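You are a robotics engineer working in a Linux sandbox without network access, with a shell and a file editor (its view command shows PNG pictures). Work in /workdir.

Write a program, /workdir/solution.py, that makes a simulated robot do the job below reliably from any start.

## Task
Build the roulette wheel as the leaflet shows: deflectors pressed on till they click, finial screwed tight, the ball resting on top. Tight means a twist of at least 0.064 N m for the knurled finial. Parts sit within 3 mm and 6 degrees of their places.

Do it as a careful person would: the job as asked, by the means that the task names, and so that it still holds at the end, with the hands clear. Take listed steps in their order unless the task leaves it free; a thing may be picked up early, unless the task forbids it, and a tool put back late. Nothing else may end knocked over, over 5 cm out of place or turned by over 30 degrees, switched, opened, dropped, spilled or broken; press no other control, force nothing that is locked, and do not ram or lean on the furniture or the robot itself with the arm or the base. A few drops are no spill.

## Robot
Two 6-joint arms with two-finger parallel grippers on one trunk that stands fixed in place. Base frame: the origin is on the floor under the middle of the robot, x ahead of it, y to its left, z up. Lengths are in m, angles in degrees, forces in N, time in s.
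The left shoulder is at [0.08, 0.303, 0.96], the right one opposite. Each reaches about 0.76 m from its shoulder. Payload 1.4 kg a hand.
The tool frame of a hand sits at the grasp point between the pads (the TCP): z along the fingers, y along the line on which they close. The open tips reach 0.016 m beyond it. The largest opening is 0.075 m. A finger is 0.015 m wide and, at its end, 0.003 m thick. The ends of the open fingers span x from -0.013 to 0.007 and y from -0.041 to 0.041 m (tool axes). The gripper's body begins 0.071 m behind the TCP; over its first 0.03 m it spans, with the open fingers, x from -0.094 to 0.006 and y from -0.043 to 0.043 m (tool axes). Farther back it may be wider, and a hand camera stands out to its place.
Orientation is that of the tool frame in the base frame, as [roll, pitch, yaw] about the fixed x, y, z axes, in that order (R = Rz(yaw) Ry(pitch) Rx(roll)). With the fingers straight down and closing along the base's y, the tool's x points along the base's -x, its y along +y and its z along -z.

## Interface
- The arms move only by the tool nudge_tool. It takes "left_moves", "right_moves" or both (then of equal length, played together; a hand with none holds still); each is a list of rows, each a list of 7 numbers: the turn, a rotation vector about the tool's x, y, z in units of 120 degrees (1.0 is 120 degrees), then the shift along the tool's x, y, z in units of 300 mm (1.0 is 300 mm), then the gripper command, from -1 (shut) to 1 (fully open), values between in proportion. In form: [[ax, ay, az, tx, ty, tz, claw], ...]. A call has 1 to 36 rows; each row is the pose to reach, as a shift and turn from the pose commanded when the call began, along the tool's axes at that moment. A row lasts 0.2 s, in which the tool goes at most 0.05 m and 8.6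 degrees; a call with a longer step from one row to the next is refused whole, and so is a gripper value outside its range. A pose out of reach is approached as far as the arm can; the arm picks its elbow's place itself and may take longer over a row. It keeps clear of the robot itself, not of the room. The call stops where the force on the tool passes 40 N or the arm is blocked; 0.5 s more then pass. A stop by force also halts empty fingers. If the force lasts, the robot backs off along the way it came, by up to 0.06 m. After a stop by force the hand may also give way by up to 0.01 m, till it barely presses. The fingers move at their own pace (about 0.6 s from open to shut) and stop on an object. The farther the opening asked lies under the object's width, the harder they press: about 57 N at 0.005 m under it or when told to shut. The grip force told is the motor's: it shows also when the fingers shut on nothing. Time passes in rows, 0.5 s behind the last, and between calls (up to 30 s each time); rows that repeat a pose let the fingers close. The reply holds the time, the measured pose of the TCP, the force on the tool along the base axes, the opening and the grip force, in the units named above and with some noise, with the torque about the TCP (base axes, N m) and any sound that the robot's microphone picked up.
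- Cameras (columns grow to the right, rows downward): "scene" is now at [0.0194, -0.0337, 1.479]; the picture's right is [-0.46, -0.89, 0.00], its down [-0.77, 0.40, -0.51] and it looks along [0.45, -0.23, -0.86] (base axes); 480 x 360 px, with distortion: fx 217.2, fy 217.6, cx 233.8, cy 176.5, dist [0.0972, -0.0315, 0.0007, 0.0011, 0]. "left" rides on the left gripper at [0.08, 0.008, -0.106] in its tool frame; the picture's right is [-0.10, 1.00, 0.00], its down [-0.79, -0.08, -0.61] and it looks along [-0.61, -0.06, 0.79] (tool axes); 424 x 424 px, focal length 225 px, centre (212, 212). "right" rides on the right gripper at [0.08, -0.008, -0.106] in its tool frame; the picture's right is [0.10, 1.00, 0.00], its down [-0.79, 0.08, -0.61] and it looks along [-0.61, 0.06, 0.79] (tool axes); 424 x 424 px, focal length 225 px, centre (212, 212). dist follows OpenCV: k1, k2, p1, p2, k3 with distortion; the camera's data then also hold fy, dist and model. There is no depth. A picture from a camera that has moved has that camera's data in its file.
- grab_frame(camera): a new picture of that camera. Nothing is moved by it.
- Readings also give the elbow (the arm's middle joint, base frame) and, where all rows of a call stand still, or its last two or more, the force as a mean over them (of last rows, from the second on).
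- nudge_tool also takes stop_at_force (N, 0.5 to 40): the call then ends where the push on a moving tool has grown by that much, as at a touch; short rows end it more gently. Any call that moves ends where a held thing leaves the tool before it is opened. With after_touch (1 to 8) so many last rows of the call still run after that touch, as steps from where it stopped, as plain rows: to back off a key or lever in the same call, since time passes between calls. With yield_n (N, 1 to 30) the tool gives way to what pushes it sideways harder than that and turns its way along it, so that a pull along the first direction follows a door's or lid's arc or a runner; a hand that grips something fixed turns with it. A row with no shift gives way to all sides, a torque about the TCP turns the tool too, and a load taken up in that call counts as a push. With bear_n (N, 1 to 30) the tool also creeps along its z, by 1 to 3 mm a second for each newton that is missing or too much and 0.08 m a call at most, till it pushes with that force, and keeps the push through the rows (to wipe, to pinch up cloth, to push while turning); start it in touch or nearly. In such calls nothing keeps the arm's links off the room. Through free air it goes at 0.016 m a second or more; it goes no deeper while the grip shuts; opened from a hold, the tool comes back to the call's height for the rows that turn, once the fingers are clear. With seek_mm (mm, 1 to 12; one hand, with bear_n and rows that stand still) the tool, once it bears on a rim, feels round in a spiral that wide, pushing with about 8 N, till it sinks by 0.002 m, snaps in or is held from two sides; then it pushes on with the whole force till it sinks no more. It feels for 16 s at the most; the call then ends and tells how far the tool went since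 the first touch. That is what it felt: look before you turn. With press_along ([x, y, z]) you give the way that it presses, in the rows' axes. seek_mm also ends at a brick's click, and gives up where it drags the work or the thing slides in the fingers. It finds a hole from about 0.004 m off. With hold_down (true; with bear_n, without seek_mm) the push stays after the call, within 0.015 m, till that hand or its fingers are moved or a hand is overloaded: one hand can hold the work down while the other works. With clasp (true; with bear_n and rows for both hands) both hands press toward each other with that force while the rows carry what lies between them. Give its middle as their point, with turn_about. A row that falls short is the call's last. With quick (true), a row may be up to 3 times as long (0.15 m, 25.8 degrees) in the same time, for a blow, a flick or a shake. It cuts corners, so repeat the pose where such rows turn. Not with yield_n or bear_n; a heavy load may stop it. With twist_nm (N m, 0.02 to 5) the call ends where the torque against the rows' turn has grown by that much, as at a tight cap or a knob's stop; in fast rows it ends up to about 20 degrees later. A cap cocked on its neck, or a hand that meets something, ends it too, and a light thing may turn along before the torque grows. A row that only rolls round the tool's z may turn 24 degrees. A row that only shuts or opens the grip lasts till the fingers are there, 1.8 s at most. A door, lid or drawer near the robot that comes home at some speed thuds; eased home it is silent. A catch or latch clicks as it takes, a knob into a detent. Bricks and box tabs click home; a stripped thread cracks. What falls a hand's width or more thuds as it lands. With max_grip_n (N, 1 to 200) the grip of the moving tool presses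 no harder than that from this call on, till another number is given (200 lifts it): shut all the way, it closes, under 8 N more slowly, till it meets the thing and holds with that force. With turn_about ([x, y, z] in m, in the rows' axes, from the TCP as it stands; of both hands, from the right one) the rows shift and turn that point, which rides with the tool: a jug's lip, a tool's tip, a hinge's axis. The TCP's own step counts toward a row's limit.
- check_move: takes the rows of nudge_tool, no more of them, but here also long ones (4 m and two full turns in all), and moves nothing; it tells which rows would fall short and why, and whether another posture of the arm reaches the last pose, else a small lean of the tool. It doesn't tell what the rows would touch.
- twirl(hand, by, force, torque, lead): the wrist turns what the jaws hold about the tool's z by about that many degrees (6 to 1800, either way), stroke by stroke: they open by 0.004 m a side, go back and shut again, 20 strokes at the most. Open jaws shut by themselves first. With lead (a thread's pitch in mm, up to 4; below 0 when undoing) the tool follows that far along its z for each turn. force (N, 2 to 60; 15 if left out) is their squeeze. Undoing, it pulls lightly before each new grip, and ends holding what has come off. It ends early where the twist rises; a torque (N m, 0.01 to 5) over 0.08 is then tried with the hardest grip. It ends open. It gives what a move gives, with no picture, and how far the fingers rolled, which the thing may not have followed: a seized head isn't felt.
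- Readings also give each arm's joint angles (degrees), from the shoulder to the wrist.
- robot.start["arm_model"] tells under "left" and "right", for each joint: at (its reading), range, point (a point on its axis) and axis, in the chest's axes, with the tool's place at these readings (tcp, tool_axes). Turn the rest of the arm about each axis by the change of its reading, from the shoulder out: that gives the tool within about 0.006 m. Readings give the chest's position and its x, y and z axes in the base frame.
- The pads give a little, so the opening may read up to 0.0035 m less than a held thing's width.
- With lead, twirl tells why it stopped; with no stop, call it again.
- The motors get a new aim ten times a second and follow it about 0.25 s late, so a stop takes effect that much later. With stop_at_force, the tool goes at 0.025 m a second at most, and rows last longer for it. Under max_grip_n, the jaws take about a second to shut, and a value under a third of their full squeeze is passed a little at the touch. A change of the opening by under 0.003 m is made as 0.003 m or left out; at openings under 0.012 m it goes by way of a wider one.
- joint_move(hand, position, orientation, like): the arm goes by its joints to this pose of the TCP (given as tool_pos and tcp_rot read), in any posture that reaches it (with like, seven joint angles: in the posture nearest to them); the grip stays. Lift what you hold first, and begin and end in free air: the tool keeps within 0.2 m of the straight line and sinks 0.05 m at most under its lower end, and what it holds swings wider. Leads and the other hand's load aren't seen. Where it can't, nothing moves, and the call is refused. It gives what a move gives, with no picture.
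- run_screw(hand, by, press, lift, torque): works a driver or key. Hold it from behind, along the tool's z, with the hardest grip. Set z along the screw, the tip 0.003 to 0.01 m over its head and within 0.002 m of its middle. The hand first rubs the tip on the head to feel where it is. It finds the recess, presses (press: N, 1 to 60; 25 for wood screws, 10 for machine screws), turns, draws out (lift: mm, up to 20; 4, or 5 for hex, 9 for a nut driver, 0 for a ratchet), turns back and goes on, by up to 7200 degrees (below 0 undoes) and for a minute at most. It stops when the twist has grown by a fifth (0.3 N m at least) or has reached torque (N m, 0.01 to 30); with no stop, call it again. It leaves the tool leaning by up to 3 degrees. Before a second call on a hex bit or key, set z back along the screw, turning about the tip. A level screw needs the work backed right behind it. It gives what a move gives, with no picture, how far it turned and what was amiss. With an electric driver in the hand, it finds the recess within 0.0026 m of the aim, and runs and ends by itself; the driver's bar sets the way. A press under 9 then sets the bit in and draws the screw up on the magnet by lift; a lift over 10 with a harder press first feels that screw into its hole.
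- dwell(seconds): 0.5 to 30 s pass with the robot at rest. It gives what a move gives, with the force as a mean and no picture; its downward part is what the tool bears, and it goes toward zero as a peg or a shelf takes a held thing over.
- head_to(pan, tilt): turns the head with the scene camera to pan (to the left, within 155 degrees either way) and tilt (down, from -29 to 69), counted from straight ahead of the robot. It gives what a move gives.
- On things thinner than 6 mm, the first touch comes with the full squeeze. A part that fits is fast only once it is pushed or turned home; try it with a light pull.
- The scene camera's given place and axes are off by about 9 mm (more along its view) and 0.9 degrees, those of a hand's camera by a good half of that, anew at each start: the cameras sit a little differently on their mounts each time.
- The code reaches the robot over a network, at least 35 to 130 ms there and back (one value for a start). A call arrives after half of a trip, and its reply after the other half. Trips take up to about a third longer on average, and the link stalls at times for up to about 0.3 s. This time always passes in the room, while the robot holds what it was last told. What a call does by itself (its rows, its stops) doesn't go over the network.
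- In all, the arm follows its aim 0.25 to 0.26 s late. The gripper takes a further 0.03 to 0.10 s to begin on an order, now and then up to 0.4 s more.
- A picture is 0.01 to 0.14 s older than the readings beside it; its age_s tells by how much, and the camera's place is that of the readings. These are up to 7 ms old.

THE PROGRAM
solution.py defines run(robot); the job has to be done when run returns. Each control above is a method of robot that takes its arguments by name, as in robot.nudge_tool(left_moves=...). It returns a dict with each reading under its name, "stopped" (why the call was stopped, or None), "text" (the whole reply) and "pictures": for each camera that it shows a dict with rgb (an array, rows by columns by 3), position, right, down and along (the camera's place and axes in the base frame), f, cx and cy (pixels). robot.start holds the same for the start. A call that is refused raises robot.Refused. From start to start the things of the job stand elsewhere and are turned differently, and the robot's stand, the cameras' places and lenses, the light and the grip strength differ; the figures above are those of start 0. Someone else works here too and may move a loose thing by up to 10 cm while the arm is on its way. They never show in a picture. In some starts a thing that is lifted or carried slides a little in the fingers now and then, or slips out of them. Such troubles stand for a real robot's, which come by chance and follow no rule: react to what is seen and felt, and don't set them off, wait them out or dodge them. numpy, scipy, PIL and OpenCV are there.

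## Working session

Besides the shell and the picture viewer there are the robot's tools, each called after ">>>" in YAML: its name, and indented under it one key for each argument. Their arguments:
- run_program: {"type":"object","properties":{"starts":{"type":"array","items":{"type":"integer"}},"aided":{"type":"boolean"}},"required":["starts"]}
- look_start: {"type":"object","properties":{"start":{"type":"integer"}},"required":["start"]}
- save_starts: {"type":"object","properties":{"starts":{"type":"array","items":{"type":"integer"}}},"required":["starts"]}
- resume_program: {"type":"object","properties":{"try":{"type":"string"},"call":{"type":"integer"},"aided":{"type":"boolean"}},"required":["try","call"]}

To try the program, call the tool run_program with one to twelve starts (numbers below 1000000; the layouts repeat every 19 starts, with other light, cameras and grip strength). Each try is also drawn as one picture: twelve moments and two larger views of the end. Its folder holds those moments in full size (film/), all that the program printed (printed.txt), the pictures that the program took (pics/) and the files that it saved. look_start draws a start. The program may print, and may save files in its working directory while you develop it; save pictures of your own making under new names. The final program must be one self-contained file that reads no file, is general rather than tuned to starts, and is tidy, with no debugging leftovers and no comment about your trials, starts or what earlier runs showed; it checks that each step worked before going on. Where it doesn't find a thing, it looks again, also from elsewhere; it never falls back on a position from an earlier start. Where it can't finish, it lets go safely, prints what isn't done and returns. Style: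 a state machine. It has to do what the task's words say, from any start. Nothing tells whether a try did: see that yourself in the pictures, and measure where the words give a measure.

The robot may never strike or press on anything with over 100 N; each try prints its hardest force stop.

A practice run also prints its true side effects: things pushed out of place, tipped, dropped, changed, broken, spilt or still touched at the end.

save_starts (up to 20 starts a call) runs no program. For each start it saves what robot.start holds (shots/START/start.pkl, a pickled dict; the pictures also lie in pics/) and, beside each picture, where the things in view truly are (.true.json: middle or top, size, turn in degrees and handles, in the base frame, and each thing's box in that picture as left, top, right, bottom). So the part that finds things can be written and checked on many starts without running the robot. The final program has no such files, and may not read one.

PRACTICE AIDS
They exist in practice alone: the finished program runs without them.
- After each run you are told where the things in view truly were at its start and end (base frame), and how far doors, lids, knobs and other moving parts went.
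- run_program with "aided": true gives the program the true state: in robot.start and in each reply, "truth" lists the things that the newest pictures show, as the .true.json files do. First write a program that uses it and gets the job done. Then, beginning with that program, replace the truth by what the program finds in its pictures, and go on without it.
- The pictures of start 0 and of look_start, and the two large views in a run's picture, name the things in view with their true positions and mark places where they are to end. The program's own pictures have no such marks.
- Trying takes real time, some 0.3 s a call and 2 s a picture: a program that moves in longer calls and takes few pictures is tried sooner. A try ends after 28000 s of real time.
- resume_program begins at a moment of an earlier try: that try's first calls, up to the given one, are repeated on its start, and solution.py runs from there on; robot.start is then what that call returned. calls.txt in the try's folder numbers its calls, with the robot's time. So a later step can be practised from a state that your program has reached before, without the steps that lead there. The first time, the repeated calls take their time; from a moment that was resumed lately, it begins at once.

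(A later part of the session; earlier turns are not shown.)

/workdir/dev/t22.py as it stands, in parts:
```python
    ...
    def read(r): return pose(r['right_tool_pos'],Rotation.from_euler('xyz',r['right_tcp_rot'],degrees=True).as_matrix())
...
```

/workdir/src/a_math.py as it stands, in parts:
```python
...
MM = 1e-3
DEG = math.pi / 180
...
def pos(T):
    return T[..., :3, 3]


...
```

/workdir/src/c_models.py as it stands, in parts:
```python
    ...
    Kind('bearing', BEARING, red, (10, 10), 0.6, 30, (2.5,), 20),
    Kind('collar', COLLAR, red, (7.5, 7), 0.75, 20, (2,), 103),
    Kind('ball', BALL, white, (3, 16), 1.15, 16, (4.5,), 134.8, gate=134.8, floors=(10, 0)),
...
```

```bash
                and sum(other is kind and norm(place - there) < 0.015 for other, there in self.mistaken) < 2)

    def put(self, part, T, shift):
        """Notes that a part lies on the table at about this pose; flat, unless it plainly leans."""
        turn = 12 * DEG if 1 < part.kind.copies < 36 else 0.1 * DEG
        if tilt_of(T) > 4 * DEG:
            return self.calibration.put(part, T, variances([shift, shift, 3 * MM, 4 * DEG, 4 * DEG, 4 * DEG]))
        floor = part.kind.floors[abs(TABLE + part.kind.floors - T[2, 3]).argmin()]
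        self.calibration.put(part, upright([*pos(T)[:2], TABLE + floor], heading(T[:, 0])), standing(shift, turn))
'''
s=s.replace("        self.calibrated = set()\n","        self.calibrated = set()\n        self.bowl_found = False\n")
open('src/f_bench.py','w').write(s)
EOF
cat > src/h_handling.py <<'EOF'


# ------------------------------------------------------------------------------------- handling

@dataclass
class Carry:
    """Which arm takes which part by which grasp, and the pose in which the part is to end."""
    cost: float
    part: Part = None
    arm: Arm = None
    grasp: tuple = None
    goal: np.ndarray = None
    seat: np.ndarray = None    # With a seat, the goal is in the bowl's frame; without, on the table.


class Handler(Bench):
    """Plans how to carry parts, picks them up and sets them down.

    Costs of grasps are tables like a kind's grasps: a row for each turn in which the part looks
    alike.  A part that is taken by one grasp can be left by any other in the same column.
    """
    GAP, RAIL, RELAY_COST = 6 * MM, 0.045, 0.7

    def outside(self, points):
        """How far points lie outside the part of the table that the things stood on."""
        return (points[..., :2] @ self.border[:, :2].T + self.border[:, 2]).max(-1)

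    def room(self, hands, opening, things):
        """The hand's clearance at these poses; away from the things, the table may have a rail."""
        points = apply(hands, hand_points(opening))
        body = points[:, 2 * len(FINGER.points):]
        height = body[..., 2] - TABLE
        low = height < self.RAIL
        height[low] = np.minimum(height[low], 0.03 - self.outside(body[low]))
        return np.min([clearance(points, things, 0.012), height.min(-1) - 5 * MM,
                       10 * (points[..., 2].min(-1) - TABLE)], 0)

    def grasp_costs(self, arm, part, T, lift=0.05, gap=GAP, columns=True, without=()):
        """What each grasp costs for the part at a pose and up to `lift` above; infinite if it fails."""
        hands, opening = T @ part.kind.grasps, part.kind.width + 2 * gap
        pitch, slope = np.arctan2(-hands[..., 2, 0], -hands[..., 2, 2]), abs(hands[..., 2, 1])
        usable = columns & (abs(pitch - 12 * DEG) < 52 * DEG) & (slope < 0.5)
        usable[usable] = arm.chain.slack(arm.chain.inverse(hands[usable])) > -8 * DEG
        costs = np.full(usable.shape, np.inf)
        if usable.any():
            hands, pitch, slope = hands[usable], pitch[usable], slope[usable]
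            q = arm.joints_for(hands)
            slack = np.minimum(arm.chain.slack(q), arm.reaches(raised(hands, lift)))
            room = np.where(slack > 3 * DEG, 1.0, 0.0)
            for height in (0, 0.02):
                free = room > 0
                room[free] = np.minimum(room[free], self.room(raised(hands[free], height), opening,
                                                              self.things(part, *without)))
            costs[usable] = np.where(room > 0, abs(pitch) + np.maximum(-pitch, 0) + slope + 0.1 * abs(q[:, 5])
                                     + np.maximum(25 * DEG - slack, 0) + 100 * np.maximum(6 * MM - room, 0), np.inf)
        return costs + abs(part.kind.yaw) * (part.name == 'deflector') + 20 * part.kind.pinch

    def lying_on(self, part):
        """The loose parts that cover some of this one."""
        points = apply(part.pose, part.shape.points)
        return [other for other in self.things(part, self.bowl, self.leaflet)
                if other.askew and other.centre[2] > part.centre[2] and other.hides(points, part.centre + UP).any()]

    def take_costs(self, arm, part, without=()):
        costs = np.full(part.kind.grasps.shape[:2], np.inf)
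        if part.carrier is arm:
            costs[part.grasp] = 0
        elif part.carrier not in self.arms and set(self.lying_on(part)) <= set(without):
            costs = self.grasp_costs(arm, part, part.pose, without=without)
        return costs

    def seat_costs(self, arm, part, seat):
        kind = part.kind
        costs = 2 * self.grasp_costs(arm, part, self.bowl.pose @ raised(seat, kind.drop),
                                     SPINDLE_TOP + 0.025 - kind.seat - kind.drop, 4 * MM)
        if part.name == 'deflector':
            costs[:, kind.yaw != 0] = np.inf
        if part.name == 'finial':
            stroke = np.isfinite(costs).sum(0)
            costs += np.where(stroke > 6, 25 / np.maximum(stroke, 1), np.inf)
        return costs

    def plan_fitting(self, part, seat, takes, gives):
        """The best way to carry a part straight to its seat."""
        carries = []
        for arm in self.arms:
            totals = takes[arm].min(0) + gives[arm].min(0)
            column = totals.argmin()
            i, j = takes[arm][:, column].argmin(), gives[arm][:, column].argmin()
            carries.append(Carry(totals[column], part, arm, (i, column), seat @ part.kind.turns[j - i], seat))
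        return min(carries, key=lambda carry: carry.cost)

    def free_spots(self, part):
        """Poses on the table with room round them, in no order."""
        centre, random = pos(self.bowl.pose), np.random.default_rng(len(self.mistaken))
        spots = random.permutation(grid(centre[0] + steps(0.6, 0.015), centre[1] + steps(0.6, 0.015), [TABLE]))
        spots = spots[self.outside(spots) < 0.01 - part.kind.radius]
        discs = spots[:, None] + 5 * MM * UP + (part.kind.radius + 8 * MM) * np.vstack(
            [size * level(np.arange(16) * math.pi / 8) for size in (0, 0.35, 0.7, 1)])
        spots = spots[clearance(discs, self.things(part)) > 0.012]
        spots = spots[np.min([np.full(len(spots), 1.0)] + [norm(spots - place) for place in self.leads], 0)
                      > part.kind.radius + 0.05]
        return upright(spots, random.uniform(0, part.kind.period, len(spots)))

    def plan_relay(self, part, takes, gives=None):
        """The best way to set a part down flat elsewhere, and to go on from there to its seat."""
        def onward(T):
            if gives is None:
                return norm(pos(T) - pos(part.pose))
            costs = [(self.grasp_costs(arm, part, T, columns=worthwhile(gives[arm])).min(0) + gives[arm].min(0)).min()
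                     for arm in self.arms]
            return min(*costs, 20 + 10 * norm(pos(T) - pos(self.bowl.pose)))

        def worthwhile(costs):
            return costs.min(0) < costs.min() + 0.8

        best, tried = Carry(np.inf), 0
        for T in self.free_spots(part)[:250]:
            for arm in self.arms:
                puts = self.grasp_costs(arm, part, T, columns=worthwhile(takes[arm]))
                totals = takes[arm].min(0) + puts.min(0) + self.RELAY_COST + 0.5 * (arm not in self.calibrated)
                column = totals.argmin()
                if totals[column] < best.cost:
                    i, j = takes[arm][:, column].argmin(), puts[:, column].argmin()
                    carry = Carry(totals[column] + onward(T), part, arm, (i, column), T @ part.kind.turns[j - i])
                    best, tried = min(best, carry, key=lambda carry: carry.cost), tried + 1
            if tried > (25 if best.cost < 20 else 60):
                break
        return best

    def plan(self, parts, seats):
        """The best next carry that brings one of the parts to one of the seats, or nearer to it."""
        takes = {part: {arm: self.take_costs(arm, part) for arm in self.arms} for part in parts}
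        gives = [{arm: self.seat_costs(arm, parts[0], seat) for arm in self.arms} for seat in seats]
        best = min([Carry(np.inf)] + [self.plan_fitting(part, seat, takes[part], give) for part in parts
                                      for seat, give in zip(seats, gives) if not part.askew or part.carrier is self.bowl],
                   key=lambda carry: carry.cost)

        def least(costs):
            return min(table.min() for table in costs.values())

        part, give = min(parts, key=lambda part: least(takes[part])), min(gives, key=least, default=None)
        if np.isfinite(least(takes[part])) and (
                give is None or best.cost > least(takes[part]) + least(give) + 2 * self.RELAY_COST):
            best = min(best, self.plan_relay(part, takes[part], give), key=lambda carry: carry.cost)
        return best

    def in_the_way(self, parts):
        """A loose part without which one of these could be gripped."""
        for part in parts:
            loose = [other for other in self.things(part, self.bowl, self.leaflet) if not other.carrier]
            loose.sort(key=lambda other: (not other.askew, norm(other.centre - part.centre) - other.kind.radius))
            for without in [[other] for other in loose[:4]] + [loose[:2], loose[:4]]:
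                if any(np.isfinite(self.take_costs(arm, part, without)).any() for arm in self.arms):
                    yield without[0]

    # ---- doing

    def inspect(self, part):
        """Looks closely at a part and its neighbours; tells whether it is there."""
        arm = self.arm_for(part.centre)
        for turn in (0, 50, -50):
            yaw = heading(part.centre - arm.chain.base) + turn * DEG
            view = self.look_at(arm, part.centre, 0.17 + part.kind.radius, yaw=yaw)
            if self.see_part(arm, view, part) and (part.name != 'wheel' or green_pocket(view, part.pose) is not None):
                for other in self.things(part, self.bowl, self.leaflet):
                    if norm(other.centre - part.centre) < 0.07 + other.kind.radius and not other.carrier:
                        self.see_part(arm, view, other)
                return True
        return False

    def pick(self, carry):
        """Grips the part and lifts it; tells whether it was there."""
        arm, part, kind = carry.arm, carry.part, carry.part.kind
        grasp, above = kind.grasps[carry.grasp], kind.height - kind.lows[0] + 8 * MM
        self.calibrate(arm)
        self.travel(arm, raised(part.pose @ grasp, above + 0.03))
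        arm.set_opening(kind.width + 2 * self.GAP + 3 * MM)
        for height in (above, 4 * MM, 0):
            if not self.see_part(arm, arm.view(), part) and height > 4 * MM:
                return False
            arm.settle(raised(part.pose @ grasp, height), within=0.8 * MM + height / 5)
            trace('settled', gap(arm.pose, raised(part.pose @ grasp, height)) / spread(MM, DEG))
        self.see_part(arm, arm.view(), part)
        arm.set_opening(0, max_grip_n=200)
        step = gap(inv(arm.pose) @ part.pose, inv(grasp))
        trace('gripped', arm.opening / MM, arm.reply[arm.side + '_gripper_force'], step / spread(MM, DEG))
        if abs(arm.opening + MM - kind.width) > 4 * MM:
            arm.set_opening(max(arm.opening, kind.width) + 2 * self.GAP)
            arm.rise(0.04)
            return False
        if part.askew:
            self.leads.append(pos(part.pose))
        part.carrier, part.grasp, arm.held = arm, carry.grasp, part
        part.place = part.gripped = moved(inv(grasp), step * [1, 0, 1, 0, 1, 0])
        arm.rise(0.04)
        self.check_grip(arm)
        return True

    def check_grip(self, arm):
        if arm.opening < arm.held.kind.width - 6 * MM:
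            part, arm.held = arm.held, None
            self.lose(part)
            raise Trouble(f'the {part.name} slipped out of the fingers')

    def lose(self, part):
        self.leads.append(pos(part.pose) * [1, 1, 0] + TABLE * UP)
        part.carrier = part.place = None

    def release(self, arm, gap):
        part, arm.held = arm.held, None
        arm.set_opening(arm.opening + 2 * gap)
        part.hand_over(self.bowl)

    def set_down(self, carry):
        arm, part = carry.arm, carry.part
        self.see_held(arm, arm.view())
        T = carry.goal @ inv(part.place)
        self.travel(arm, raised(T, 0.04))
        self.check_grip(arm)
        arm.settle(raised(T, 0.012), within=2 * MM)
        for depth in (3 * MM, 8 * MM, 13 * MM):
            arm.line(raised(T, -depth), touching=True)
            trace('down', gap(arm.pose, T) / spread(MM, DEG), arm.force)
            if arm.pose[2, 3] > T[2, 3] - depth + 3 * MM:
                break
        arm.rise(0, touching=True)
        self.release(arm, self.GAP)
        self.put(part, upright(pos(part.pose), heading(part.pose[:, 0])), 3 * MM)
        arm.rise(part.kind.height + 0.02)
EOF
cat > src/k_fitting.py <<'EOF'


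# -------------------------------------------------------------------------------------- fitting

class Fitter(Handler):
    """Fits the held part into the bowl.  Heights count from the part's goal."""
    TWIST, TWIST_GRIP, THREAD_PITCH = 0.11, 18, 1 * MM

    def hand_at(self, carry, height):
        return raised(self.bowl.pose @ carry.goal @ inv(carry.part.place), height)

    def offset(self, carry):
        return pos(carry.part.pose) - pos(self.bowl.pose @ carry.goal)

    def align(self, carry, height, within):
        """Brings the part to a height over its goal, by sight."""
        arm = carry.arm
        self.check_grip(arm)
        view = arm.view()
        self.see_held(arm, view)
        if not self.see_bowl(arm, view):
            self.bowl_found = False
            raise Trouble('the bowl is not where it was')
        arm.settle(self.hand_at(carry, height), within)
        trace('aligned', height / MM, gap(arm.pose, self.hand_at(carry, height)) / spread(MM, DEG))

    def approach(self, carry):
        kind = carry.part.kind
        self.travel(carry.arm, self.hand_at(carry, max(SPINDLE_TOP, kind.gate) + 0.025 - kind.seat))
        self.align(carry, kind.gate - kind.seat + 0.012, 1.2 * MM)

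    def lower(self, carry, height, aside=0.0, **options):
        """Lowers the part, which the soft arm does gently; gives the height at which it then is."""
        T = self.hand_at(carry, height)
        carry.arm.line(pose(pos(T) + aside, axes(T)), touching=True, **options)
        trace('lower', height / MM, self.offset(carry) / MM, carry.arm.force, carry.arm.sounds, carry.arm.reply['stopped'])
        return self.offset(carry)[2]

    def feel(self, carry, radius):
        """Rubs the part round in a spiral, with the push that it has; gives the height as above."""
        arm, u = carry.arm, np.arange(1, 33) / 32
        spiral = radius * np.minimum(u / 0.8, (1 - u) / 0.1).clip(0, 1)[:, None] * level(u * 8 * math.pi)
        arm.send(pose(pos(arm.command) + spiral, axes(arm.command)), touching=True)
        trace('feel', self.offset(carry) / MM, arm.force, arm.sounds)
        return self.offset(carry)[2]

    def engage(self, carry, depth):
        """Gets the part to sink over the top of its peg, spindle or hub by more than `depth`."""
        gate = carry.part.kind.gate - carry.part.kind.seat
        for _ in range(4):
            self.align(carry, gate + 3 * MM, 0.5 * MM)
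            if self.lower(carry, gate - depth - 5 * MM) < gate - depth or self.feel(carry, 4.5 * MM) < gate - depth:
                return
            self.lower(carry, gate + 5 * MM)
        raise Trouble(f'the {carry.part.name} did not go on')

    def withdraw(self, carry, gap=4 * MM):
        arm = carry.arm
        arm.rise(0, touching=True)
        self.release(arm, gap)
        arm.rise(max(SPINDLE_TOP + TABLE + TIP + 0.015 - arm.pose[2, 3], 0.035))

    def press_on(self, carry):
        """Presses a deflector onto its peg till it clicks."""
        carry.arm.sounds = ''
        for _ in range(3):
            self.engage(carry, 2.7 * MM)
            for force in (8, 12, 16, 20, 25):
                self.lower(carry, 0, self.offset(carry) * [1, 1, 0], push=-force * UP)
                if carry.arm.sounds:
                    return self.withdraw(carry, 3 * MM)
            self.lower(carry, 0)
            self.lower(carry, 0.011)
        raise Trouble('the deflector did not click')

    def slide_on(self, carry):
        """Slides a ring down the spindle, as far as the hand can go."""
        kind, aside = carry.part.kind, 0.0
        self.engage(carry, 4 * MM)
        while self.offset(carry)[2] > kind.drop + 2.5 * MM:
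            before = self.offset(carry)[2]
            target = max(before - 0.02, kind.drop - 4 * MM)
            if self.lower(carry, target, aside) > max(target + 4 * MM, kind.drop + 2.5 * MM):
                if self.feel(carry, 3 * MM) > before - 2 * MM:
                    break
                aside = self.offset(carry) * [1, 1, 0]
        self.withdraw(carry)

    def stroke_ends(self, carry):
        """How far the hand can swing about the spindle, anticlockwise and clockwise."""
        arm, angles = carry.arm, np.arange(-200, 201, 5) * DEG
        hands = self.bowl.pose @ upright((0, 0, 0), angles) @ carry.goal @ inv(carry.part.place)
        barred = angles[(arm.reaches(hands) < 8 * DEG) | (self.room(hands, 0.036, self.things()) < 3 * MM)]
        return (min(barred[barred > 0].min(initial=4) - 5 * DEG, 100 * DEG),
                max(barred[barred < 0].max(initial=-4) + 5 * DEG, -100 * DEG))

    def swing_round(self, carry, start, end, height, **options):
        """Swings the hand about the spindle; gives the angle at which it then is."""
        arm, first = carry.arm, self.hand_at(carry, 0)

        def commands(u):
            turns = upright((0, 0, 0), start + u * (end - start))
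            hands = raised(self.bowl.pose @ turns @ inv(self.bowl.pose) @ first, height)
            return arm.chain.forward(arm.joints_for(hands) + arm.sag)

        arm.send(arm.eased(commands), **options)
        return heading((inv(self.bowl.pose) @ arm.pose @ inv(first) @ self.bowl.pose)[:, 0])

    def screw_on(self, carry):
        """Screws the finial down, stroke by stroke, till it takes the twist."""
        arm, part = carry.arm, carry.part
        self.engage(carry, 2.7 * MM)
        (back, forth), angle, turned, firm = self.stroke_ends(carry), 0.0, 0.0, 0
        trace('ends', back / DEG, forth / DEG)
        start = 6 * MM
        while turned < 9 * 2 * math.pi:
            height = max(start - self.THREAD_PITCH * turned / (2 * math.pi), 0)
            reached = self.swing_round(carry, angle, forth, height - 3 * MM, touching=True, twist_nm=self.TWIST)
            turned += angle - reached
            firm = firm + 1 if arm.reply['stopped'] else 0
            trace('stroke', angle / DEG, reached / DEG, turned / DEG, self.offset(carry) / MM, arm.force, arm.reply[arm.side + '_ft_torque'], arm.reply['stopped'], arm.sounds)
            if firm > 1 and turned > 5 * 2 * math.pi:
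                return self.withdraw(carry)
            arm.set_opening(part.kind.width + 9 * MM)
            angle = self.swing_round(carry, reached, back, height)
            arm.settle(self.bowl.pose @ upright((0, 0, 0), angle) @ inv(self.bowl.pose) @ self.hand_at(carry, height),
                       1.2 * MM)
            arm.set_opening(0, max_grip_n=self.TWIST_GRIP)
        self.withdraw(carry)
        raise Trouble('the finial did not get tight')

    def lay_on(self, carry):
        """Lays the ball into the finial's cup."""
        self.align(carry, 4 * MM, 0.5 * MM)
        self.align(carry, 4 * MM, 0.5 * MM)
        self.lower(carry, -3 * MM)
        self.withdraw(carry, 5 * MM)

    def seen_height(self, arm, part, seat):
        """How far above its seat a part shows, on the seat's axis; None if it does not show there."""
        view = self.look_at(arm, pos(self.bowl.pose @ seat), 0.2, pitch=12 * DEG)
        self.see_bowl(arm, view)
        T, best = self.bowl.pose @ seat, (0.6 * part.kind.least, None)
        for height in np.arange(0, part.kind.gate - part.kind.seat + 8 * MM, 8 * MM):
            shifts = grid(steps(MM, 0.5 * MM), steps(MM, 0.5 * MM), steps(4 * MM, 0.5 * MM))
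            edges = view.outline(part.shape, raised(T, height), self.things(part))
            scores = view.score_shifts(edges, raised(T, height), shifts, 0.7)
            if scores.max() > best[0]:
                best = scores.max(), height + shifts[scores.argmax(), 2]
        trace('height', part.name, best[0], best[1] and best[1] / MM)
        return best[1]
EOF
cat > src/z_machine.py <<'EOF'


# ---------------------------------------------------------------------------- the state machine

State = Enum('State', 'START FIND_BOWL SURVEY CHOOSE SEARCH INSPECT PICK SET_DOWN FIT VERIFY RECOVER FINISH END')


class Builder(Fitter):
    """Each state is the method of its name, and gives the next state."""
    ORDER = 'spacer', 'bearing', 'wheel', 'cone', 'turret', 'cross', 'collar', 'finial', 'ball'
    MOST_TROUBLES, MOST_CARRIES = 8, 12

    def __init__(self, robot):
        super().__init__(robot)
        pegs = [('deflector', PEG_RADIUS * level(angle)) for angle in QUARTERS]
        self.todo = [(KINDS[name], pose(place + KINDS[name].seat * UP))
                     for name, place in pegs + [(name, 0) for name in self.ORDER]]
        self.fitted, self.inspected = [], set()
        self.carry = None
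        self.troubles = self.carries = self.searches = 0

    def run(self):
        state = State.START
        while state is not State.END:
            trace('STATE', state.name, len(self.todo), self.arms[0].reply['clock'])
            try:
                state = getattr(self, 'on_' + state.name.lower())()
            except (Trouble, self.robot.Refused) as trouble:
                print(f'{state.name}: {trouble}')
                self.troubles += 1
                state = State.END if state is State.FINISH else State.RECOVER
        print('Not done: ' + ', '.join(kind.name for kind, _ in self.todo) if self.todo else 'The wheel is built.')

    def on_start(self):
        self.park()
        return State.FIND_BOWL

    def on_find_bowl(self):
        self.find_bowl()
        return State.SURVEY if self.border is None else State.CHOOSE

    def on_survey(self):
        self.look_for_parts(pos(self.bowl.pose), 0.56)
        return State.CHOOSE

    def on_choose(self):
        """Picks the next carry: of a part for the leaflet's next step, or of one that is in its way."""
        if not self.todo or self.carries > self.MOST_CARRIES:
            return State.FINISH
        kind = self.todo[0][0]
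        seats = [seat for other, seat in self.todo if other is kind]
        held = [arm.held for arm in self.arms if arm.held]
        parts = held or [part for part in self.things(self.bowl, self.leaflet, *self.fitted) if part.kind is kind]
        if not parts:
            return State.SEARCH
        self.carry = self.plan(parts, seats if parts[0].kind is kind and self.troubles < 2 or not held else [])
        if self.carry.part is None and not held:
            for other in self.in_the_way(parts):
                self.carry = self.plan([other], [])
                if self.carry.part:
                    break
        if self.carry.part is None:
            unsure = [part for part in parts if part not in self.inspected]
            if held or not unsure:
                self.inspected.clear()
                raise Trouble(f'no way to carry the {parts[0].name}')
            self.carry = Carry(np.inf, unsure[0])
        return self.next_for_carry()

    def next_for_carry(self):
        carry = self.carry
        trace('carry', carry.part.name, carry.cost, carry.arm and carry.arm.side, carry.arm and (carry.part.kind.pitch[carry.grasp[1]] / DEG), 'seat' if carry.seat is not None else 'table', None if carry.goal is None else pos(carry.goal))
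        if carry.part.carrier in self.arms:
            return State.SET_DOWN if carry.seat is None else State.FIT
        return State.PICK if carry.part in self.inspected else State.INSPECT

    def on_search(self):
        """Looks where the missing part may have got to, then under what leans, then everywhere."""
        if self.leads:
            self.look_for_parts(self.leads.pop(), 0.15)
            return State.CHOOSE
        for part in self.things(self.bowl, self.leaflet, *self.fitted):
            if part.askew:
                self.carry = self.plan([part], [])
                if self.carry.part:
                    return self.next_for_carry()
        self.searches += 1
        return State.SURVEY if self.searches < 4 else State.FINISH

    def on_inspect(self):
        if self.inspect(self.carry.part):
            self.inspected.add(self.carry.part)
        else:
            self.mistake(self.carry.part)
        return State.CHOOSE

    def mistake(self, part):
        print(f'The {part.name} is not where it seemed to be.')
        self.mistaken.append((part.kind, pos(part.pose)))
        self.lose(part)

    def on_pick(self):
        self.carries += 1
        self.inspected.discard(self.carry.part)
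        if self.pick(self.carry):
            return self.next_for_carry()
        self.mistake(self.carry.part)
        return State.CHOOSE

    def on_set_down(self):
        self.set_down(self.carry)
        return State.CHOOSE

    def on_fit(self):
        self.approach(self.carry)
        way = {'deflector': self.press_on, 'finial': self.screw_on, 'ball': self.lay_on}
        way.get(self.carry.part.name, self.slide_on)(self.carry)
        return State.VERIFY

    def on_verify(self):
        part, seat = self.carry.part, self.carry.seat
        part.place = self.carry.goal
        height = self.seen_height(self.carry.arm, part, seat)
        self.fitted.append(part)
        self.todo = [step for step in self.todo if step[1] is not seat]
        self.troubles = self.carries = self.searches = 0
        return State.CHOOSE

    def on_recover(self):
        if self.troubles > self.MOST_TROUBLES:
            return State.FINISH
        if self.working:
            self.working.rise(max(TABLE + SPINDLE_TOP + 0.05 - self.working.pose[2, 3], 0))
        return State.CHOOSE if self.bowl_found else State.FIND_BOWL

    def on_finish(self):
        self.use(None)
        return State.END


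def run(robot):
    Builder(robot).run()
EOF
python3 - <<'EOF'
s=open('/workdir/src/a_math.py').read()
s=s.replace("from dataclasses import dataclass, field\n","from dataclasses import dataclass\nfrom enum import Enum\n")
open('/workdir/src/a_math.py','w').write(s)
s=open('/workdir/src/c_models.py').read()
s=s.replace('''        self.turns = upright(''','''        self.pinch = low - self.lows[0]
        self.drop = max(0.0, 0.04 - self.seat - self.lows[0])    # any deeper, the spindle would meet the palm
        self.turns = upright(''')
s=s.replace("        self.kind, self.name = kind, kind.name\n","        self.kind, self.name = kind, kind.name\n        self.grasp = self.gripped = None\n")
open('/workdir/src/c_models.py','w').write(s)
s=open('/workdir/src/f_bench.py').read()
s=s.replace("        self.mistaken = []\n","        self.leads, self.mistaken = [], []\n")
open('/workdir/src/f_bench.py','w').write(s)
EOF
cat > dev/dbg.py <<'EOF'

import pickle, time, traceback
np.set_printoptions(linewidth=200,suppress=True,precision=2)
class Rec:
    def __init__(s,robot): s.r=robot; s.start=robot.start; s.Refused=robot.Refused; s.log=[]; s.pics=0
    def __getattr__(s,name):
        def call(**kw):
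            rep=getattr(s.r,name)(**kw); s.log.append((name,kw,rep,None))
            if rep.get('heard'): print('   HEARD',rep['heard'],'call',len(s.log))
            if rep.get('stopped'): print('   STOPPED',str(rep['stopped'])[:80],'call',len(s.log))
            return rep
        return call
_print=print
_LOG=open('log.txt','w')
def print(*a): _print(*a,file=_LOG,flush=True)
def show_truth(robot,name):
    T=[r for n,kw,r,_ in robot.log if n=='grab_frame'][-1].get('truth') or []; bw=[t for t in T if 'bowl' in t['name']]
    for t in T:
        if name in t['name'] and bw and norm(np.subtract(t['centre'],bw[0]['centre'])[:2])<0.15:
            B=upright([*bw[0]['centre'][:2],TABLE],bw[0]['yaw']*DEG); print('  TRUTH',t['name'],(np.array(t['centre'])-pos(B))@axes(B)*1e3,'yaw',t['yaw']-bw[0]['yaw'],'tilt',t['tilt'])
_verify=Builder.on_verify
def _v(self):
    r=_verify(self); show_truth(self.robot,self.carry.part.name); return r
Builder.on_verify=_v
def trace(*items):
    if items[0]=='STATE': items+=('call',len(ROBOT.log),'cpu',int(time.process_time()))
    print(*[f'{x:.2f}' if isinstance(x,float) else x for x in items])
def run(robot):
    global ROBOT
    ROBOT=Rec(robot); b=Builder(ROBOT)
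    try: b.run()
    except Exception: print(traceback.format_exc()); _print(traceback.format_exc()[-400:])
    _print('left',[k.name for k,_ in b.todo])
    pickle.dump((robot.start,ROBOT.log,None),open('log.pkl','wb'))
EOF
cat > mk.sh <<'EOF'
#!/bin/bash
# usage: mk.sh [dev files...]   builds solution.py
cd /workdir
cat src/[a-z]_*.py > solution.py
for f in "$@"; do cat dev/$f.py >> solution.py; done
python3 -m py_compile solution.py && wc -l solution.py
EOF
cat > dev/g.sh <<'EOF'
#!/bin/bash
d=$(ls -d /workdir/runs/* | tail -1); [ -n "$2" ] && d=$(ls -d /workdir/runs/*start$2 | tail -1)
grep -E "$1" $d/log.txt | cut -c1-${W:-170}
EOF
./mk.sh dbg; python3 -m pyflakes solution.py 2>/dev/null | head
```

```text
1912 solution.py
```

>>> run_program:
  starts: [4,16]
  aided: true

```text
start 4: the program ran to its end; ended at 938 s after 568 calls; force stops 0; side effects: none; picture: runs/031_start4/film.png
truly, at the start (base frame, m): roulette bowl middle [0.363, -0.339, 0.797], turned -93.0 degrees; white spacer middle [0.286, -0.638, 0.741], turned -160.0 degrees; ball bearing middle [0.267, -0.579, 0.74], turned -45.0 degrees; numbered wheel middle [0.463, -0.694, 0.752], turned -60.0 degrees; wooden cone middle [0.464, -0.06, 0.749], turned -73.0 degrees; brass turret middle [0.315, -0.086, 0.747], turned -178.0 degrees; cross handle middle [0.594, -0.045, 0.74], turned 119.0 degrees; red collar middle [0.44, 0.036, 0.738], turned -97.0 degrees; roulette ball middle [0.295, -0.522, 0.753], turned -90.0 degrees; knurled finial middle [0.497, -0.157, 0.747], turned -26.0 degrees; diamond deflector middle [0.39, 0.034, 0.74], turned -121.0 degrees; diamond deflector middle [0.365, -0.117, 0.74], turned -111.0 degrees; diamond deflector middle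 [0.353, 0.169, 0.74], turned 51.0 degrees; diamond deflector middle [0.406, 0.092, 0.74], turned 135.0 degrees; ball stand middle [0.295, -0.522, 0.741], turned -90.0 degrees; brown chip carrier middle [0.506, 0.72, 0.87], turned -60.0 degrees
truly, at the end (base frame, m): roulette bowl middle [0.363, -0.339, 0.797], turned -93.0 degrees; numbered wheel middle [0.363, -0.338, 0.782], turned -95.0 degrees; wooden cone middle [0.363, -0.339, 0.789], turned -16.0 degrees; brass turret middle [0.363, -0.339, 0.816], turned 129.0 degrees; cross handle middle [0.364, -0.339, 0.834], turned 87.0 degrees; red collar middle [0.363, -0.338, 0.843], turned 108.0 degrees; knurled finial middle [0.363, -0.339, 0.86], turned -75.0 degrees; diamond deflector middle [0.359, -0.443, 0.79], turned 86.0 degrees; diamond deflector middle [0.467, -0.343, 0.79], turned -92.0 degrees; ball stand middle [0.295, -0.522, 0.741], turned -90.0 degrees
left []

start 16: the program ran to its end; ended at 1049 s after 626 calls; force stops 0; side effects: none; picture: runs/031_start16/film.png
truly, at the start (base frame, m): roulette bowl middle [0.425, -0.33, 0.797], turned -90.0 degrees; white spacer middle [0.404, -0.558, 0.741], turned -102.0 degrees; ball bearing middle [0.307, -0.555, 0.74], turned 15.0 degrees; numbered wheel middle [0.523, -0.651, 0.752], turned -177.0 degrees; wooden cone middle [0.354, -0.079, 0.749], turned 74.0 degrees; brass turret middle [0.517, -0.058, 0.747], turned -99.0 degrees; cross handle middle [0.5, -0.132, 0.74], turned 1.0 degrees; red collar middle [0.597, 0.054, 0.738], turned 17.0 degrees; roulette ball middle [0.358, -0.542, 0.753], turned -88.0 degrees; knurled finial middle [0.402, 0.087, 0.747], turned 21.0 degrees; diamond deflector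 middle [0.606, -0.123, 0.74], turned -157.0 degrees; diamond deflector middle [0.484, -0.001, 0.74], turned -90.0 degrees; diamond deflector middle [0.576, -0.077, 0.74], turned -151.0 degrees; diamond deflector middle [0.483, 0.035, 0.74], turned 179.0 degrees; ball stand middle [0.358, -0.542, 0.741], turned -88.0 degrees; price card middle [0.578, 0.675, 0.96], turned -62.0 degrees
truly, at the end (base frame, m): roulette bowl middle [0.425, -0.33, 0.797], turned -90.0 degrees; numbered wheel middle [0.425, -0.33, 0.782], turned -91.0 degrees; wooden cone middle [0.425, -0.33, 0.789], turned 44.0 degrees; brass turret middle [0.425, -0.33, 0.816], turned 130.0 degrees; cross handle middle [0.425, -0.33, 0.834], turned 1.0 degrees; red collar middle [0.425, -0.33, 0.843], turned -20.0 degrees; knurled finial middle [0.425, -0.33, 0.86], turned -128.0 degrees; diamond deflector middle [0.529, -0.33, 0.79], turned 90.0 degrees; diamond deflector middle [0.425, -0.434, 0.79], turned 91.0 degrees; diamond deflector middle [0.321, -0.33, 0.79], turned 91.0 degrees; diamond deflector middle [0.425, -0.226, 0.79], turned -91.0 degrees; ball stand middle [0.357, -0.544, 0.741], turned -88.0 degrees
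left []
```

View /workdir/runs/031_start4/film.png

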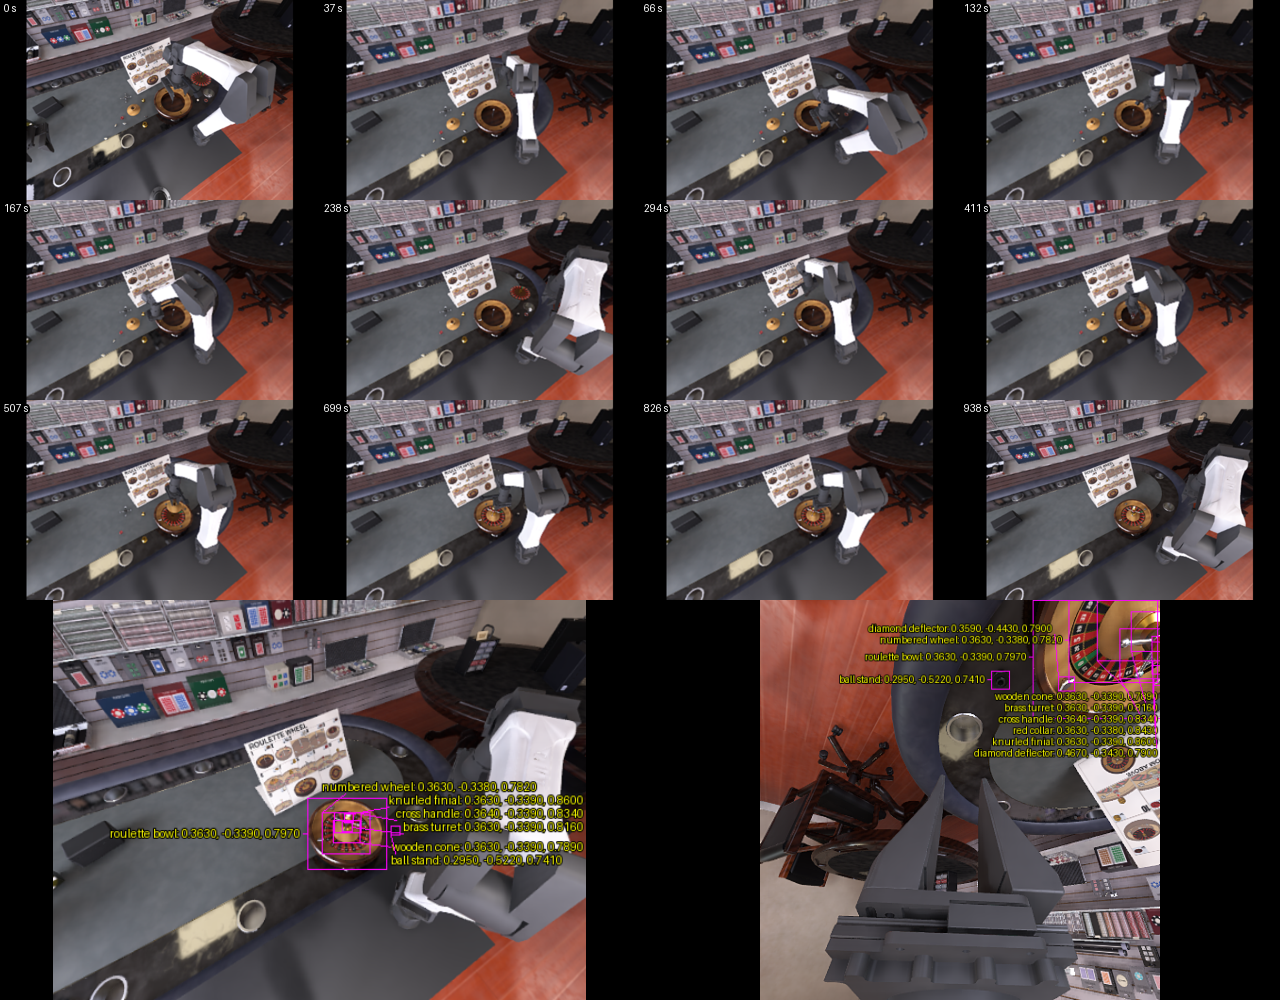

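```bash
cd /workdir && ls runs/031_start4 && cat runs/031_start4/printed.txt | head -5; W=150 dev/g.sh "^(found|carry|height|  TRUTH|The |[A-Z_]+:|STATE (SURVEY|FINISH|SEARCH)|scan|feel|ends|   (HEARD|STOP))" 4
```

```text
calls.txt
film
film.png
log.pkl
log.txt
pics
printed.txt
solution.py
left []
STATE SURVEY 13 21.60 call 14 cpu 2
scan right [ 0.35 -0.58  0.74] 744
scan right [ 0.47 -0.12  0.74] 507
scan right [ 0.27 -0.14  0.74] 401
scan right [ 0.59 -0.58  0.74] 325
scan right [ 0.21 -0.46  0.74] 291
scan right [ 0.53 -0.4   0.74] 277
scan right [0.31 0.1  0.74] 177
scan right [ 0.41 -0.78  0.74] 105
scan right [ 0.59 -0.36  0.74] 100
scan right [ 0.53 -0.32  0.74] 99
scan right [ 0.59 -0.44  0.74] 92
scan right [ 0.21 -0.32  0.74] 82
found wheel 0.81 [ 0.47 -0.7   0.75] 0.00
found cone 1.34 [ 0.47 -0.06  0.75] 0.00
found turret 1.21 [ 0.33 -0.08  0.75] 0.00
found finial 1.01 [ 0.5  -0.15  0.75] 0.00
found bearing 1.18 [ 0.27 -0.58  0.74] 0.00
found collar 1.07 [0.45 0.04 0.74] 0.00
found ball 1.58 [ 0.3  -0.52  0.75] 0.00
found spacer 1.35 [ 0.29 -0.64  0.74] 0.00
found cross 0.62 [ 0.6  -0.05  0.74] 0.00
found deflector 0.77 [0.4  0.03 0.74] 0.00
found deflector 0.71 [ 0.37 -0.12  0.74] 0.00
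found deflector 0.66 [0.41 0.09 0.74] 0.00
found deflector 0.66 [0.36 0.17 0.74] 0.00
carry deflector 1.13 right 1.00 seat [0.1  0.   0.05]
carry deflector 1.13 right 1.00 seat [0.1  0.   0.05]
carry deflector 1.13 right 1.00 seat [0.1  0.   0.05]
   HEARD snap call 67
feel [-0.06  1.37  0.11] [ 0.4 -1.5  2.4] snap
height deflector 0.73 1.50
  TRUTH diamond deflector [104.07   1.45  55.  ] yaw 179.0 tilt 0
carry deflector 1.19 right 5.00 seat [-0.1   0.    0.05]
carry deflector 1.19 right 5.00 seat [-0.1   0.    0.05]
carry deflector 1.19 right 5.00 seat [-0.1   0.    0.05]
   HEARD snap call 97
height deflector 0.74 -0.50
  TRUTH diamond deflector [-104.12   -0.45   55.  ] yaw 0.0 tilt 0
  TRUTH diamond deflector [104.07   1.45  55.  ] yaw 179.0 tilt 0
carry deflector 1.89 right 1.00 seat [-0.   -0.1   0.05]
carry deflector 1.91 right 1.00 seat [-0.   -0.1   0.05]
carry deflector 1.91 right 1.00 seat [-0.   -0.1   0.05]
feel [0.47 0.28 0.95] [-0.4 -0.9  7.1] 
   HEARD snap call 133
height deflector 0.52 2.50
  TRUTH diamond deflector [-104.12   -0.45   55.  ] yaw 0.0 tilt 0
  TRUTH diamond deflector [104.07   1.45  55.  ] yaw 179.0 tilt 0
  TRUTH diamond deflector [   0.45 -104.12   55.  ] yaw 182.0 tilt 0
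carry deflector 2.80 right 21.00 seat [0.   0.1  0.05]
carry deflector 2.67 right 17.00 seat [0.   0.1  0.05]
carry deflector 2.67 right 17.00 seat [0.   0.1  0.05]
feel [0.11 0.51 2.38] [-1.  -0.7  2.9] 
   HEARD snap call 188
height deflector 0.65 2.00
  TRUTH diamond deflector [-104.12   -0.45   55.  ] yaw 0.0 tilt 0
  TRUTH diamond deflector [104.07   1.45  55.  ] yaw 179.0 tilt 0
  TRUTH diamond deflector [ -1.45 104.07  55.  ] yaw 1.0 tilt 0
  TRUTH diamond deflector [   0.45 -104.12   55.  ] yaw 182.0 tilt 0
carry spacer 0.47 right 5.00 seat [0.   0.   0.01]
carry spacer 0.47 right 5.00 seat [0.   0.   0.01]
carry spacer 0.47 right 5.00 seat [0.   0.   0.01]
height spacer 1.29 0.50
  TRUTH white spacer [ 0.  0. 14.] yaw -21.0 tilt 0
carry bearing 0.48 right 5.00 seat [0.   0.   0.02]
carry bearing 0.48 right 5.00 seat [0.   0.   0.02]
carry bearing 0.48 right 5.00 seat [0.   0.   0.02]
feel [-0.64  0.15 20.95] [-2.2 -0.1  5.5] snap
height bearing 0.83 0.50
  TRUTH ball bearing [ 0.  0. 25.] yaw 110.0 tilt 0
carry wheel 2.05 right 25.00 seat [0.   0.   0.03]
carry wheel 1.46 right 21.00 seat [0.   0.   0.03]
carry wheel 1.46 right 21.00 seat [0.   0.   0.03]
height wheel 0.82 -0.50
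  TRUTH numbered wheel [ 0.  0. 47.] yaw -2.0 tilt 0
carry cone 0.30 right 1.00 seat [0.   0.   0.04]
carry cone 0.30 right 1.00 seat [0.   0.   0.04]
carry cone 0.30 right 1.00 seat [0.   0.   0.04]
height cone 1.12 0.50
  TRUTH wooden cone [ 0.  0. 54.] yaw 77.0 tilt 0
carry turret 0.12 right 1.00 seat [0.   0.   0.07]
carry turret 0.12 right 1.00 seat [0.   0.   0.07]
carry turret 0.12 right 1.00 seat [0.   0.   0.07]
height turret 0.68 -1.00
  TRUTH brass turret [ 0.  0. 81.] yaw 222.0 tilt 0
carry cross 2.24 right 29.00 seat [0.   0.   0.09]
carry cross 2.23 right 29.00 seat [0.   0.   0.09]
carry cross 2.23 right 29.00 seat [0.   0.   0.09]
height cross 0.62 0.00
  TRUTH cross handle [-0.05  1.   99.  ] yaw 180.0 tilt 0
carry collar 0.89 right 1.00 seat [0.  0.  0.1]
carry collar 0.90 right 1.00 seat [0.  0.  0.1]
carry collar 0.90 right 1.00 seat [0.  0.  0.1]
height collar 0.48 0.00
  TRUTH red collar [ -1.    -0.05 108.  ] yaw 201.0 tilt 0
carry finial 1.23 right 1.00 seat [0.   0.   0.11]
carry finial 1.22 right 1.00 seat [0.   0.   0.11]
carry finial 1.22 right 1.00 seat [0.   0.   0.11]
ends 100.00 -100.00
   STOPPED stopped in row 24 (right hand): the torque grew by the amount asked; the command call 521
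   STOPPED stopped in row 3 (right hand): the torque grew by the amount asked; the commande call 526
height finial 0.58 -0.50
  TRUTH knurled finial [  0.   0. 125.] yaw 18.0 tilt 0
carry ball 0.54 right 1.00 seat [0.   0.   0.13]
carry ball 0.54 right 1.00 seat [0.   0.   0.13]
carry ball 0.54 right 1.00 seat [0.   0.   0.13]
height ball 1.15 -1.00
  TRUTH ball bearing [-1.   -0.05 25.  ] yaw 111.0 tilt 0
  TRUTH roulette ball [  0.   0. 143.] yaw 44.0 tilt 16
STATE FINISH 0 934.80 call 567 cpu 87
The wheel is built.
```

```bash
cd /workdir && W=130 dev/g.sh "^(stroke)" 4; W=150 dev/g.sh "^(height|The |[A-Z_]+:|STATE (SURVEY|FINISH|SEARCH)|feel|ends|carry.*table|stroke)" 16; awk '/^carry bearing/,/^height bearing/' runs/031_start4/log.txt | cut -c1-130
```

```text
stroke 0.00 -99.21 99.21 [-0.35  0.07  3.64] [-0.2 -0.5  2. ] [-0.13, -0.06, -0.02] None snap
stroke 99.19 -99.30 297.69 [-0.07  0.85  5.01] [ 0.3 -0.5  2.7] [-0.06, -0.08, 0.02] None snap
stroke 99.71 -99.31 496.71 [0.25 1.55 5.35] [-0.7 -0.1  4. ] [-0.12, -0.04, 0.01] None snap
stroke 99.21 -99.10 695.02 [0.14 0.76 3.9 ] [-0.3 -0.5  5.2] [-0.1, 0.03, 0.02] None snap
stroke 99.82 -99.50 894.34 [0.05 0.88 3.44] [ 1.6 -0.9  2.4] [-0.01, 0.09, 0.0] None snap
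stroke 99.39 -99.10 1092.83 [0.03 0.3  3.11] [-0.1  0.5  3.4] [-0.09, -0.04, 0.0] None snap
stroke 99.73 -99.30 1291.86 [0.25 1.77 3.12] [ 1.  -0.4  2.2] [-0.07, 0.04, 0.02] None snap
stroke 99.71 -99.31 1490.88 [-0.02  0.01  2.06] [ 2.4 -0.8  3.4] [0.01, -0.02, 0.06] None snap
stroke 99.71 -99.20 1689.79 [0.11 0.86 1.2 ] [ 0.5 -0.6  2.1] [-0.11, 0.0, -0.02] None snap
stroke 99.42 -99.41 1888.62 [-0.15  0.8   0.76] [ 1.7 -1.2  3.1] [-0.07, -0.04, 0.05] None snap
stroke 99.20 -99.20 2087.02 [-0.02  0.87  1.32] [ 2.2 -1.2  3.4] [-0.02, 0.17, 0.04] None snap
stroke 99.40 -59.51 2245.93 [ 0.52  0.42 -0.47] [-0.7 -0.8  0.5] [-0.02, 0.03, -0.08] stopped in row 24 (right hand): the torque g
stroke 99.70 98.38 2247.25 [0.21 0.28 0.57] [0.7 0.2 1.4] [-0.06, -0.01, -0.08] stopped in row 3 (right hand): the torque grew by 
STATE SURVEY 13 23.10 call 14 cpu 2
feel [-0.27  0.25  1.51] [ 1.1 -0.3  2.3] 
height deflector 0.67 -1.00
feel [-0.35 -1.05  0.98] [-0.7 -0.6  2.5] snap
height deflector 0.76 -1.50
feel [0.22 0.4  0.67] [-1.5 -0.3  4.1] 
height deflector 0.56 2.50
feel [ 2.23 -0.38  4.56] [-0.8  0.6  3.1] 
feel [1.92 0.03 4.6 ] [0.3 0.5 3.1] 
feel [ 0.   -0.8   0.68] [2.2 0.5 1.2] 
height deflector 0.66 2.50
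feel [-0.53  0.37 33.38] [-3.1  1.2  7.1] snap
feel [-0.18  0.42 33.07] [-2.8 -0.2  6.4] snap
height spacer 1.38 0.50
feel [-1.2   0.02 21.38] [-1.9  0.3  5.7] snap
feel [-0.8 -0.  21.5] [0.3 0.3 5.7] snap
height bearing 0.83 0.00
height wheel 0.89 -0.50
The cone is not where it seemed to be.
STATE SEARCH 6 533.20 call 332 cpu 57
feel [ 3.98 -1.13 23.5 ] [-0.1  0.3  4.3] snap
height cone 1.07 0.50
height turret 0.74 0.00
feel [ 2.35 -0.04 -1.47] [-2.7  0.9  0.6] snap
height cross 0.57 -0.50
feel [3.6  0.56 0.52] [-3.9  0.1  4.6] snap
height collar 0.45 None
ends 100.00 -100.00
stroke 0.00 -99.05 99.05 [0.07 0.12 4.1 ] [ 0.6 -0.7 -0.4] [0.0, -0.05, 0.02] None snap
stroke 99.50 -99.19 297.73 [0.39 0.56 6.44] [ 1.5 -0.2  1.8] [-0.08, 0.01, 0.02] None snap
stroke 99.39 -99.18 496.31 [ 0.07 -0.04  4.7 ] [ 1.  -0.4  1.5] [-0.06, 0.03, 0.04] None snap
stroke 99.79 -99.38 695.48 [0.56 1.42 4.77] [ 0.2 -1.7  2.7] [-0.03, -0.06, 0.02] None snap
stroke 99.49 -99.38 894.35 [ 0.11 -0.01  2.96] [-3.1  1.4  1.1] [-0.09, -0.09, 0.01] None snap
stroke 99.59 -99.19 1093.13 [0.66 1.42 3.22] [-0.7 -1.   2.1] [-0.06, -0.06, 0.04] None snap
stroke 99.40 -99.08 1291.61 [0.61 1.18 3.46] [0.7 0.3 1.5] [0.05, 0.13, -0.01] None snap
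stroke 99.50 -99.27 1490.38 [ 0.19 -0.16  2.39] [ 3.6 -1.8  2. ] [-0.04, 0.15, 0.06] None snap
stroke 99.51 -99.19 1689.07 [ 0.43  1.25 -0.21] [ 0.  -0.4  0.3] [-0.02, -0.04, 0.02] None snap
stroke 99.41 -98.78 1887.26 [0.35 0.84 1.96] [ 1.5 -0.6  2.3] [-0.08, 0.07, 0.02] None snap
stroke 99.59 -99.28 2086.13 [ 0.37 -0.16  0.26] [-0.6 -0.5  2.3] [-0.01, 0.19, 0.0] None snap
stroke 99.58 24.42 2161.29 [1.62 0.58 0.43] [3.3 0.4 0.8] [-0.02, 0.01, -0.18] stopped in row 12 (right hand): the torque grew by the amount asked; th
stroke 100.01 97.50 2163.80 [ 0.76 -0.   -1.21] [1.2 0.1 0.4] [0.01, -0.08, -0.13] stopped in row 3 (right hand): the torque grew by the amount asked;
height finial 0.55 0.00
height ball 1.18 -1.00
STATE FINISH 0 1045.20 call 625 cpu 85
The wheel is built.
carry bearing 0.48 right 5.00 seat [0.   0.   0.02]
STATE INSPECT 8 372.60 call 231 cpu 46
see bearing 1.19 125 1.65 [-1.4   0.35  2.65  0.03 -0.38 -0.07]
see ball 1.61 25 0.25 [-0.64  2.53  1.5  -0.02 -0.   -0.  ]
STATE CHOOSE 8 378.10 call 234 cpu 47
carry bearing 0.48 right 5.00 seat [0.   0.   0.02]
STATE PICK 8 378.10 call 234 cpu 48
see bearing 1.04 132 1.79 [-0.16  0.51  2.92 -0.42  0.09  0.01]
settled [-0.86 -0.5   0.78  0.1  -0.13 -0.35]
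see bearing 1.00 156 0.76 [-0.44  0.95  1.23 -0.16 -0.03  0.02]
settled [-0.2   0.28 -0.3  -0.09  0.34  0.12]
see bearing 0.99 165 1.32 [-0.49  0.33  0.82 -0.64 -0.12 -0.02]
settled [-0.11  0.69 -0.28  0.21  0.15 -0.17]
see bearing 0.92 166 1.97 [-0.28 -0.3   0.44  0.28  0.02 -0.03]
gripped 26.90 54.00 [-1.39  0.01 -1.08 -0.06 -0.38 -0.44]
carry bearing 0.48 right 5.00 seat [0.   0.   0.02]
STATE FIT 8 391.80 call 246 cpu 49
held 0.82 113 [ 0.4   0.13 -0.26 -0.11  0.63  0.14]
see bowl 1.44 152 1.10 [-0.63 -0.31 -0.35 -0.08 -0.01  0.05]
aligned 116.00 [ 0.15 -0.87 -0.85 -0.03  0.35  0.08]
held 0.82 112 [ 0.32  0.06 -0.24 -0.1   0.66  0.13]
see bowl 1.49 146 1.15 [-0.19  0.05 -0.34  0.03 -0.08 -0.02]
aligned 107.00 [-0.26 -0.23 -0.1   0.01  0.06 -0.06]
lower 95.00 [-0.42 -0.17 95.98] [ 0.2 -0.6 -0.1] snap None
lower 75.98 [-0.49  0.49 77.2 ] [-0.3  0.1  0.1] snap None
lower 57.20 [-0.7   0.72 58.35] [ 0.6 -0.2 -0.5] snap None
lower 38.35 [-0.68  0.3  39.71] [ 0.2 -0.6  0.3] snap None
lower 19.71 [-0.97  0.24 21.14] [-1.4 -0.2  1.3] snap None
lower 13.50 [-0.94  0.2  20.84] [-2.4  0.6  5.3] snap None
feel [-0.64  0.15 20.95] [-2.2 -0.1  5.5] snap
STATE VERIFY 8 424.20 call 268 cpu 50
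see bowl 1.43 163 0.92 [-0.25  0.55  0.26  0.11 -0.03  0.  ]
height bearing 0.83 0.50
```

```bash
cd /workdir && python3 - <<'EOF'
s=open('src/c_models.py').read()
s=s.replace("0.04 - self.seat - self.lows[0]","0.046 - self.seat - self.lows[0]").replace("20, (2,), 103)","20, (2,), 104)")
open('src/c_models.py','w').write(s)
s=open('src/k_fitting.py').read()
s=s.replace("0.11, 18, 1 * MM","0.11, 16, 1 * MM").replace("pos(self.bowl.pose @ seat), 0.2, pitch=12 * DEG)","pos(self.bowl.pose @ seat), 0.17, pitch=12 * DEG)").replace("(0.6 * part.kind.least, None)","(0.25, None)")
open('src/k_fitting.py','w').write(s)
EOF
./mk.sh dbg
```

```text
1912 solution.py
```

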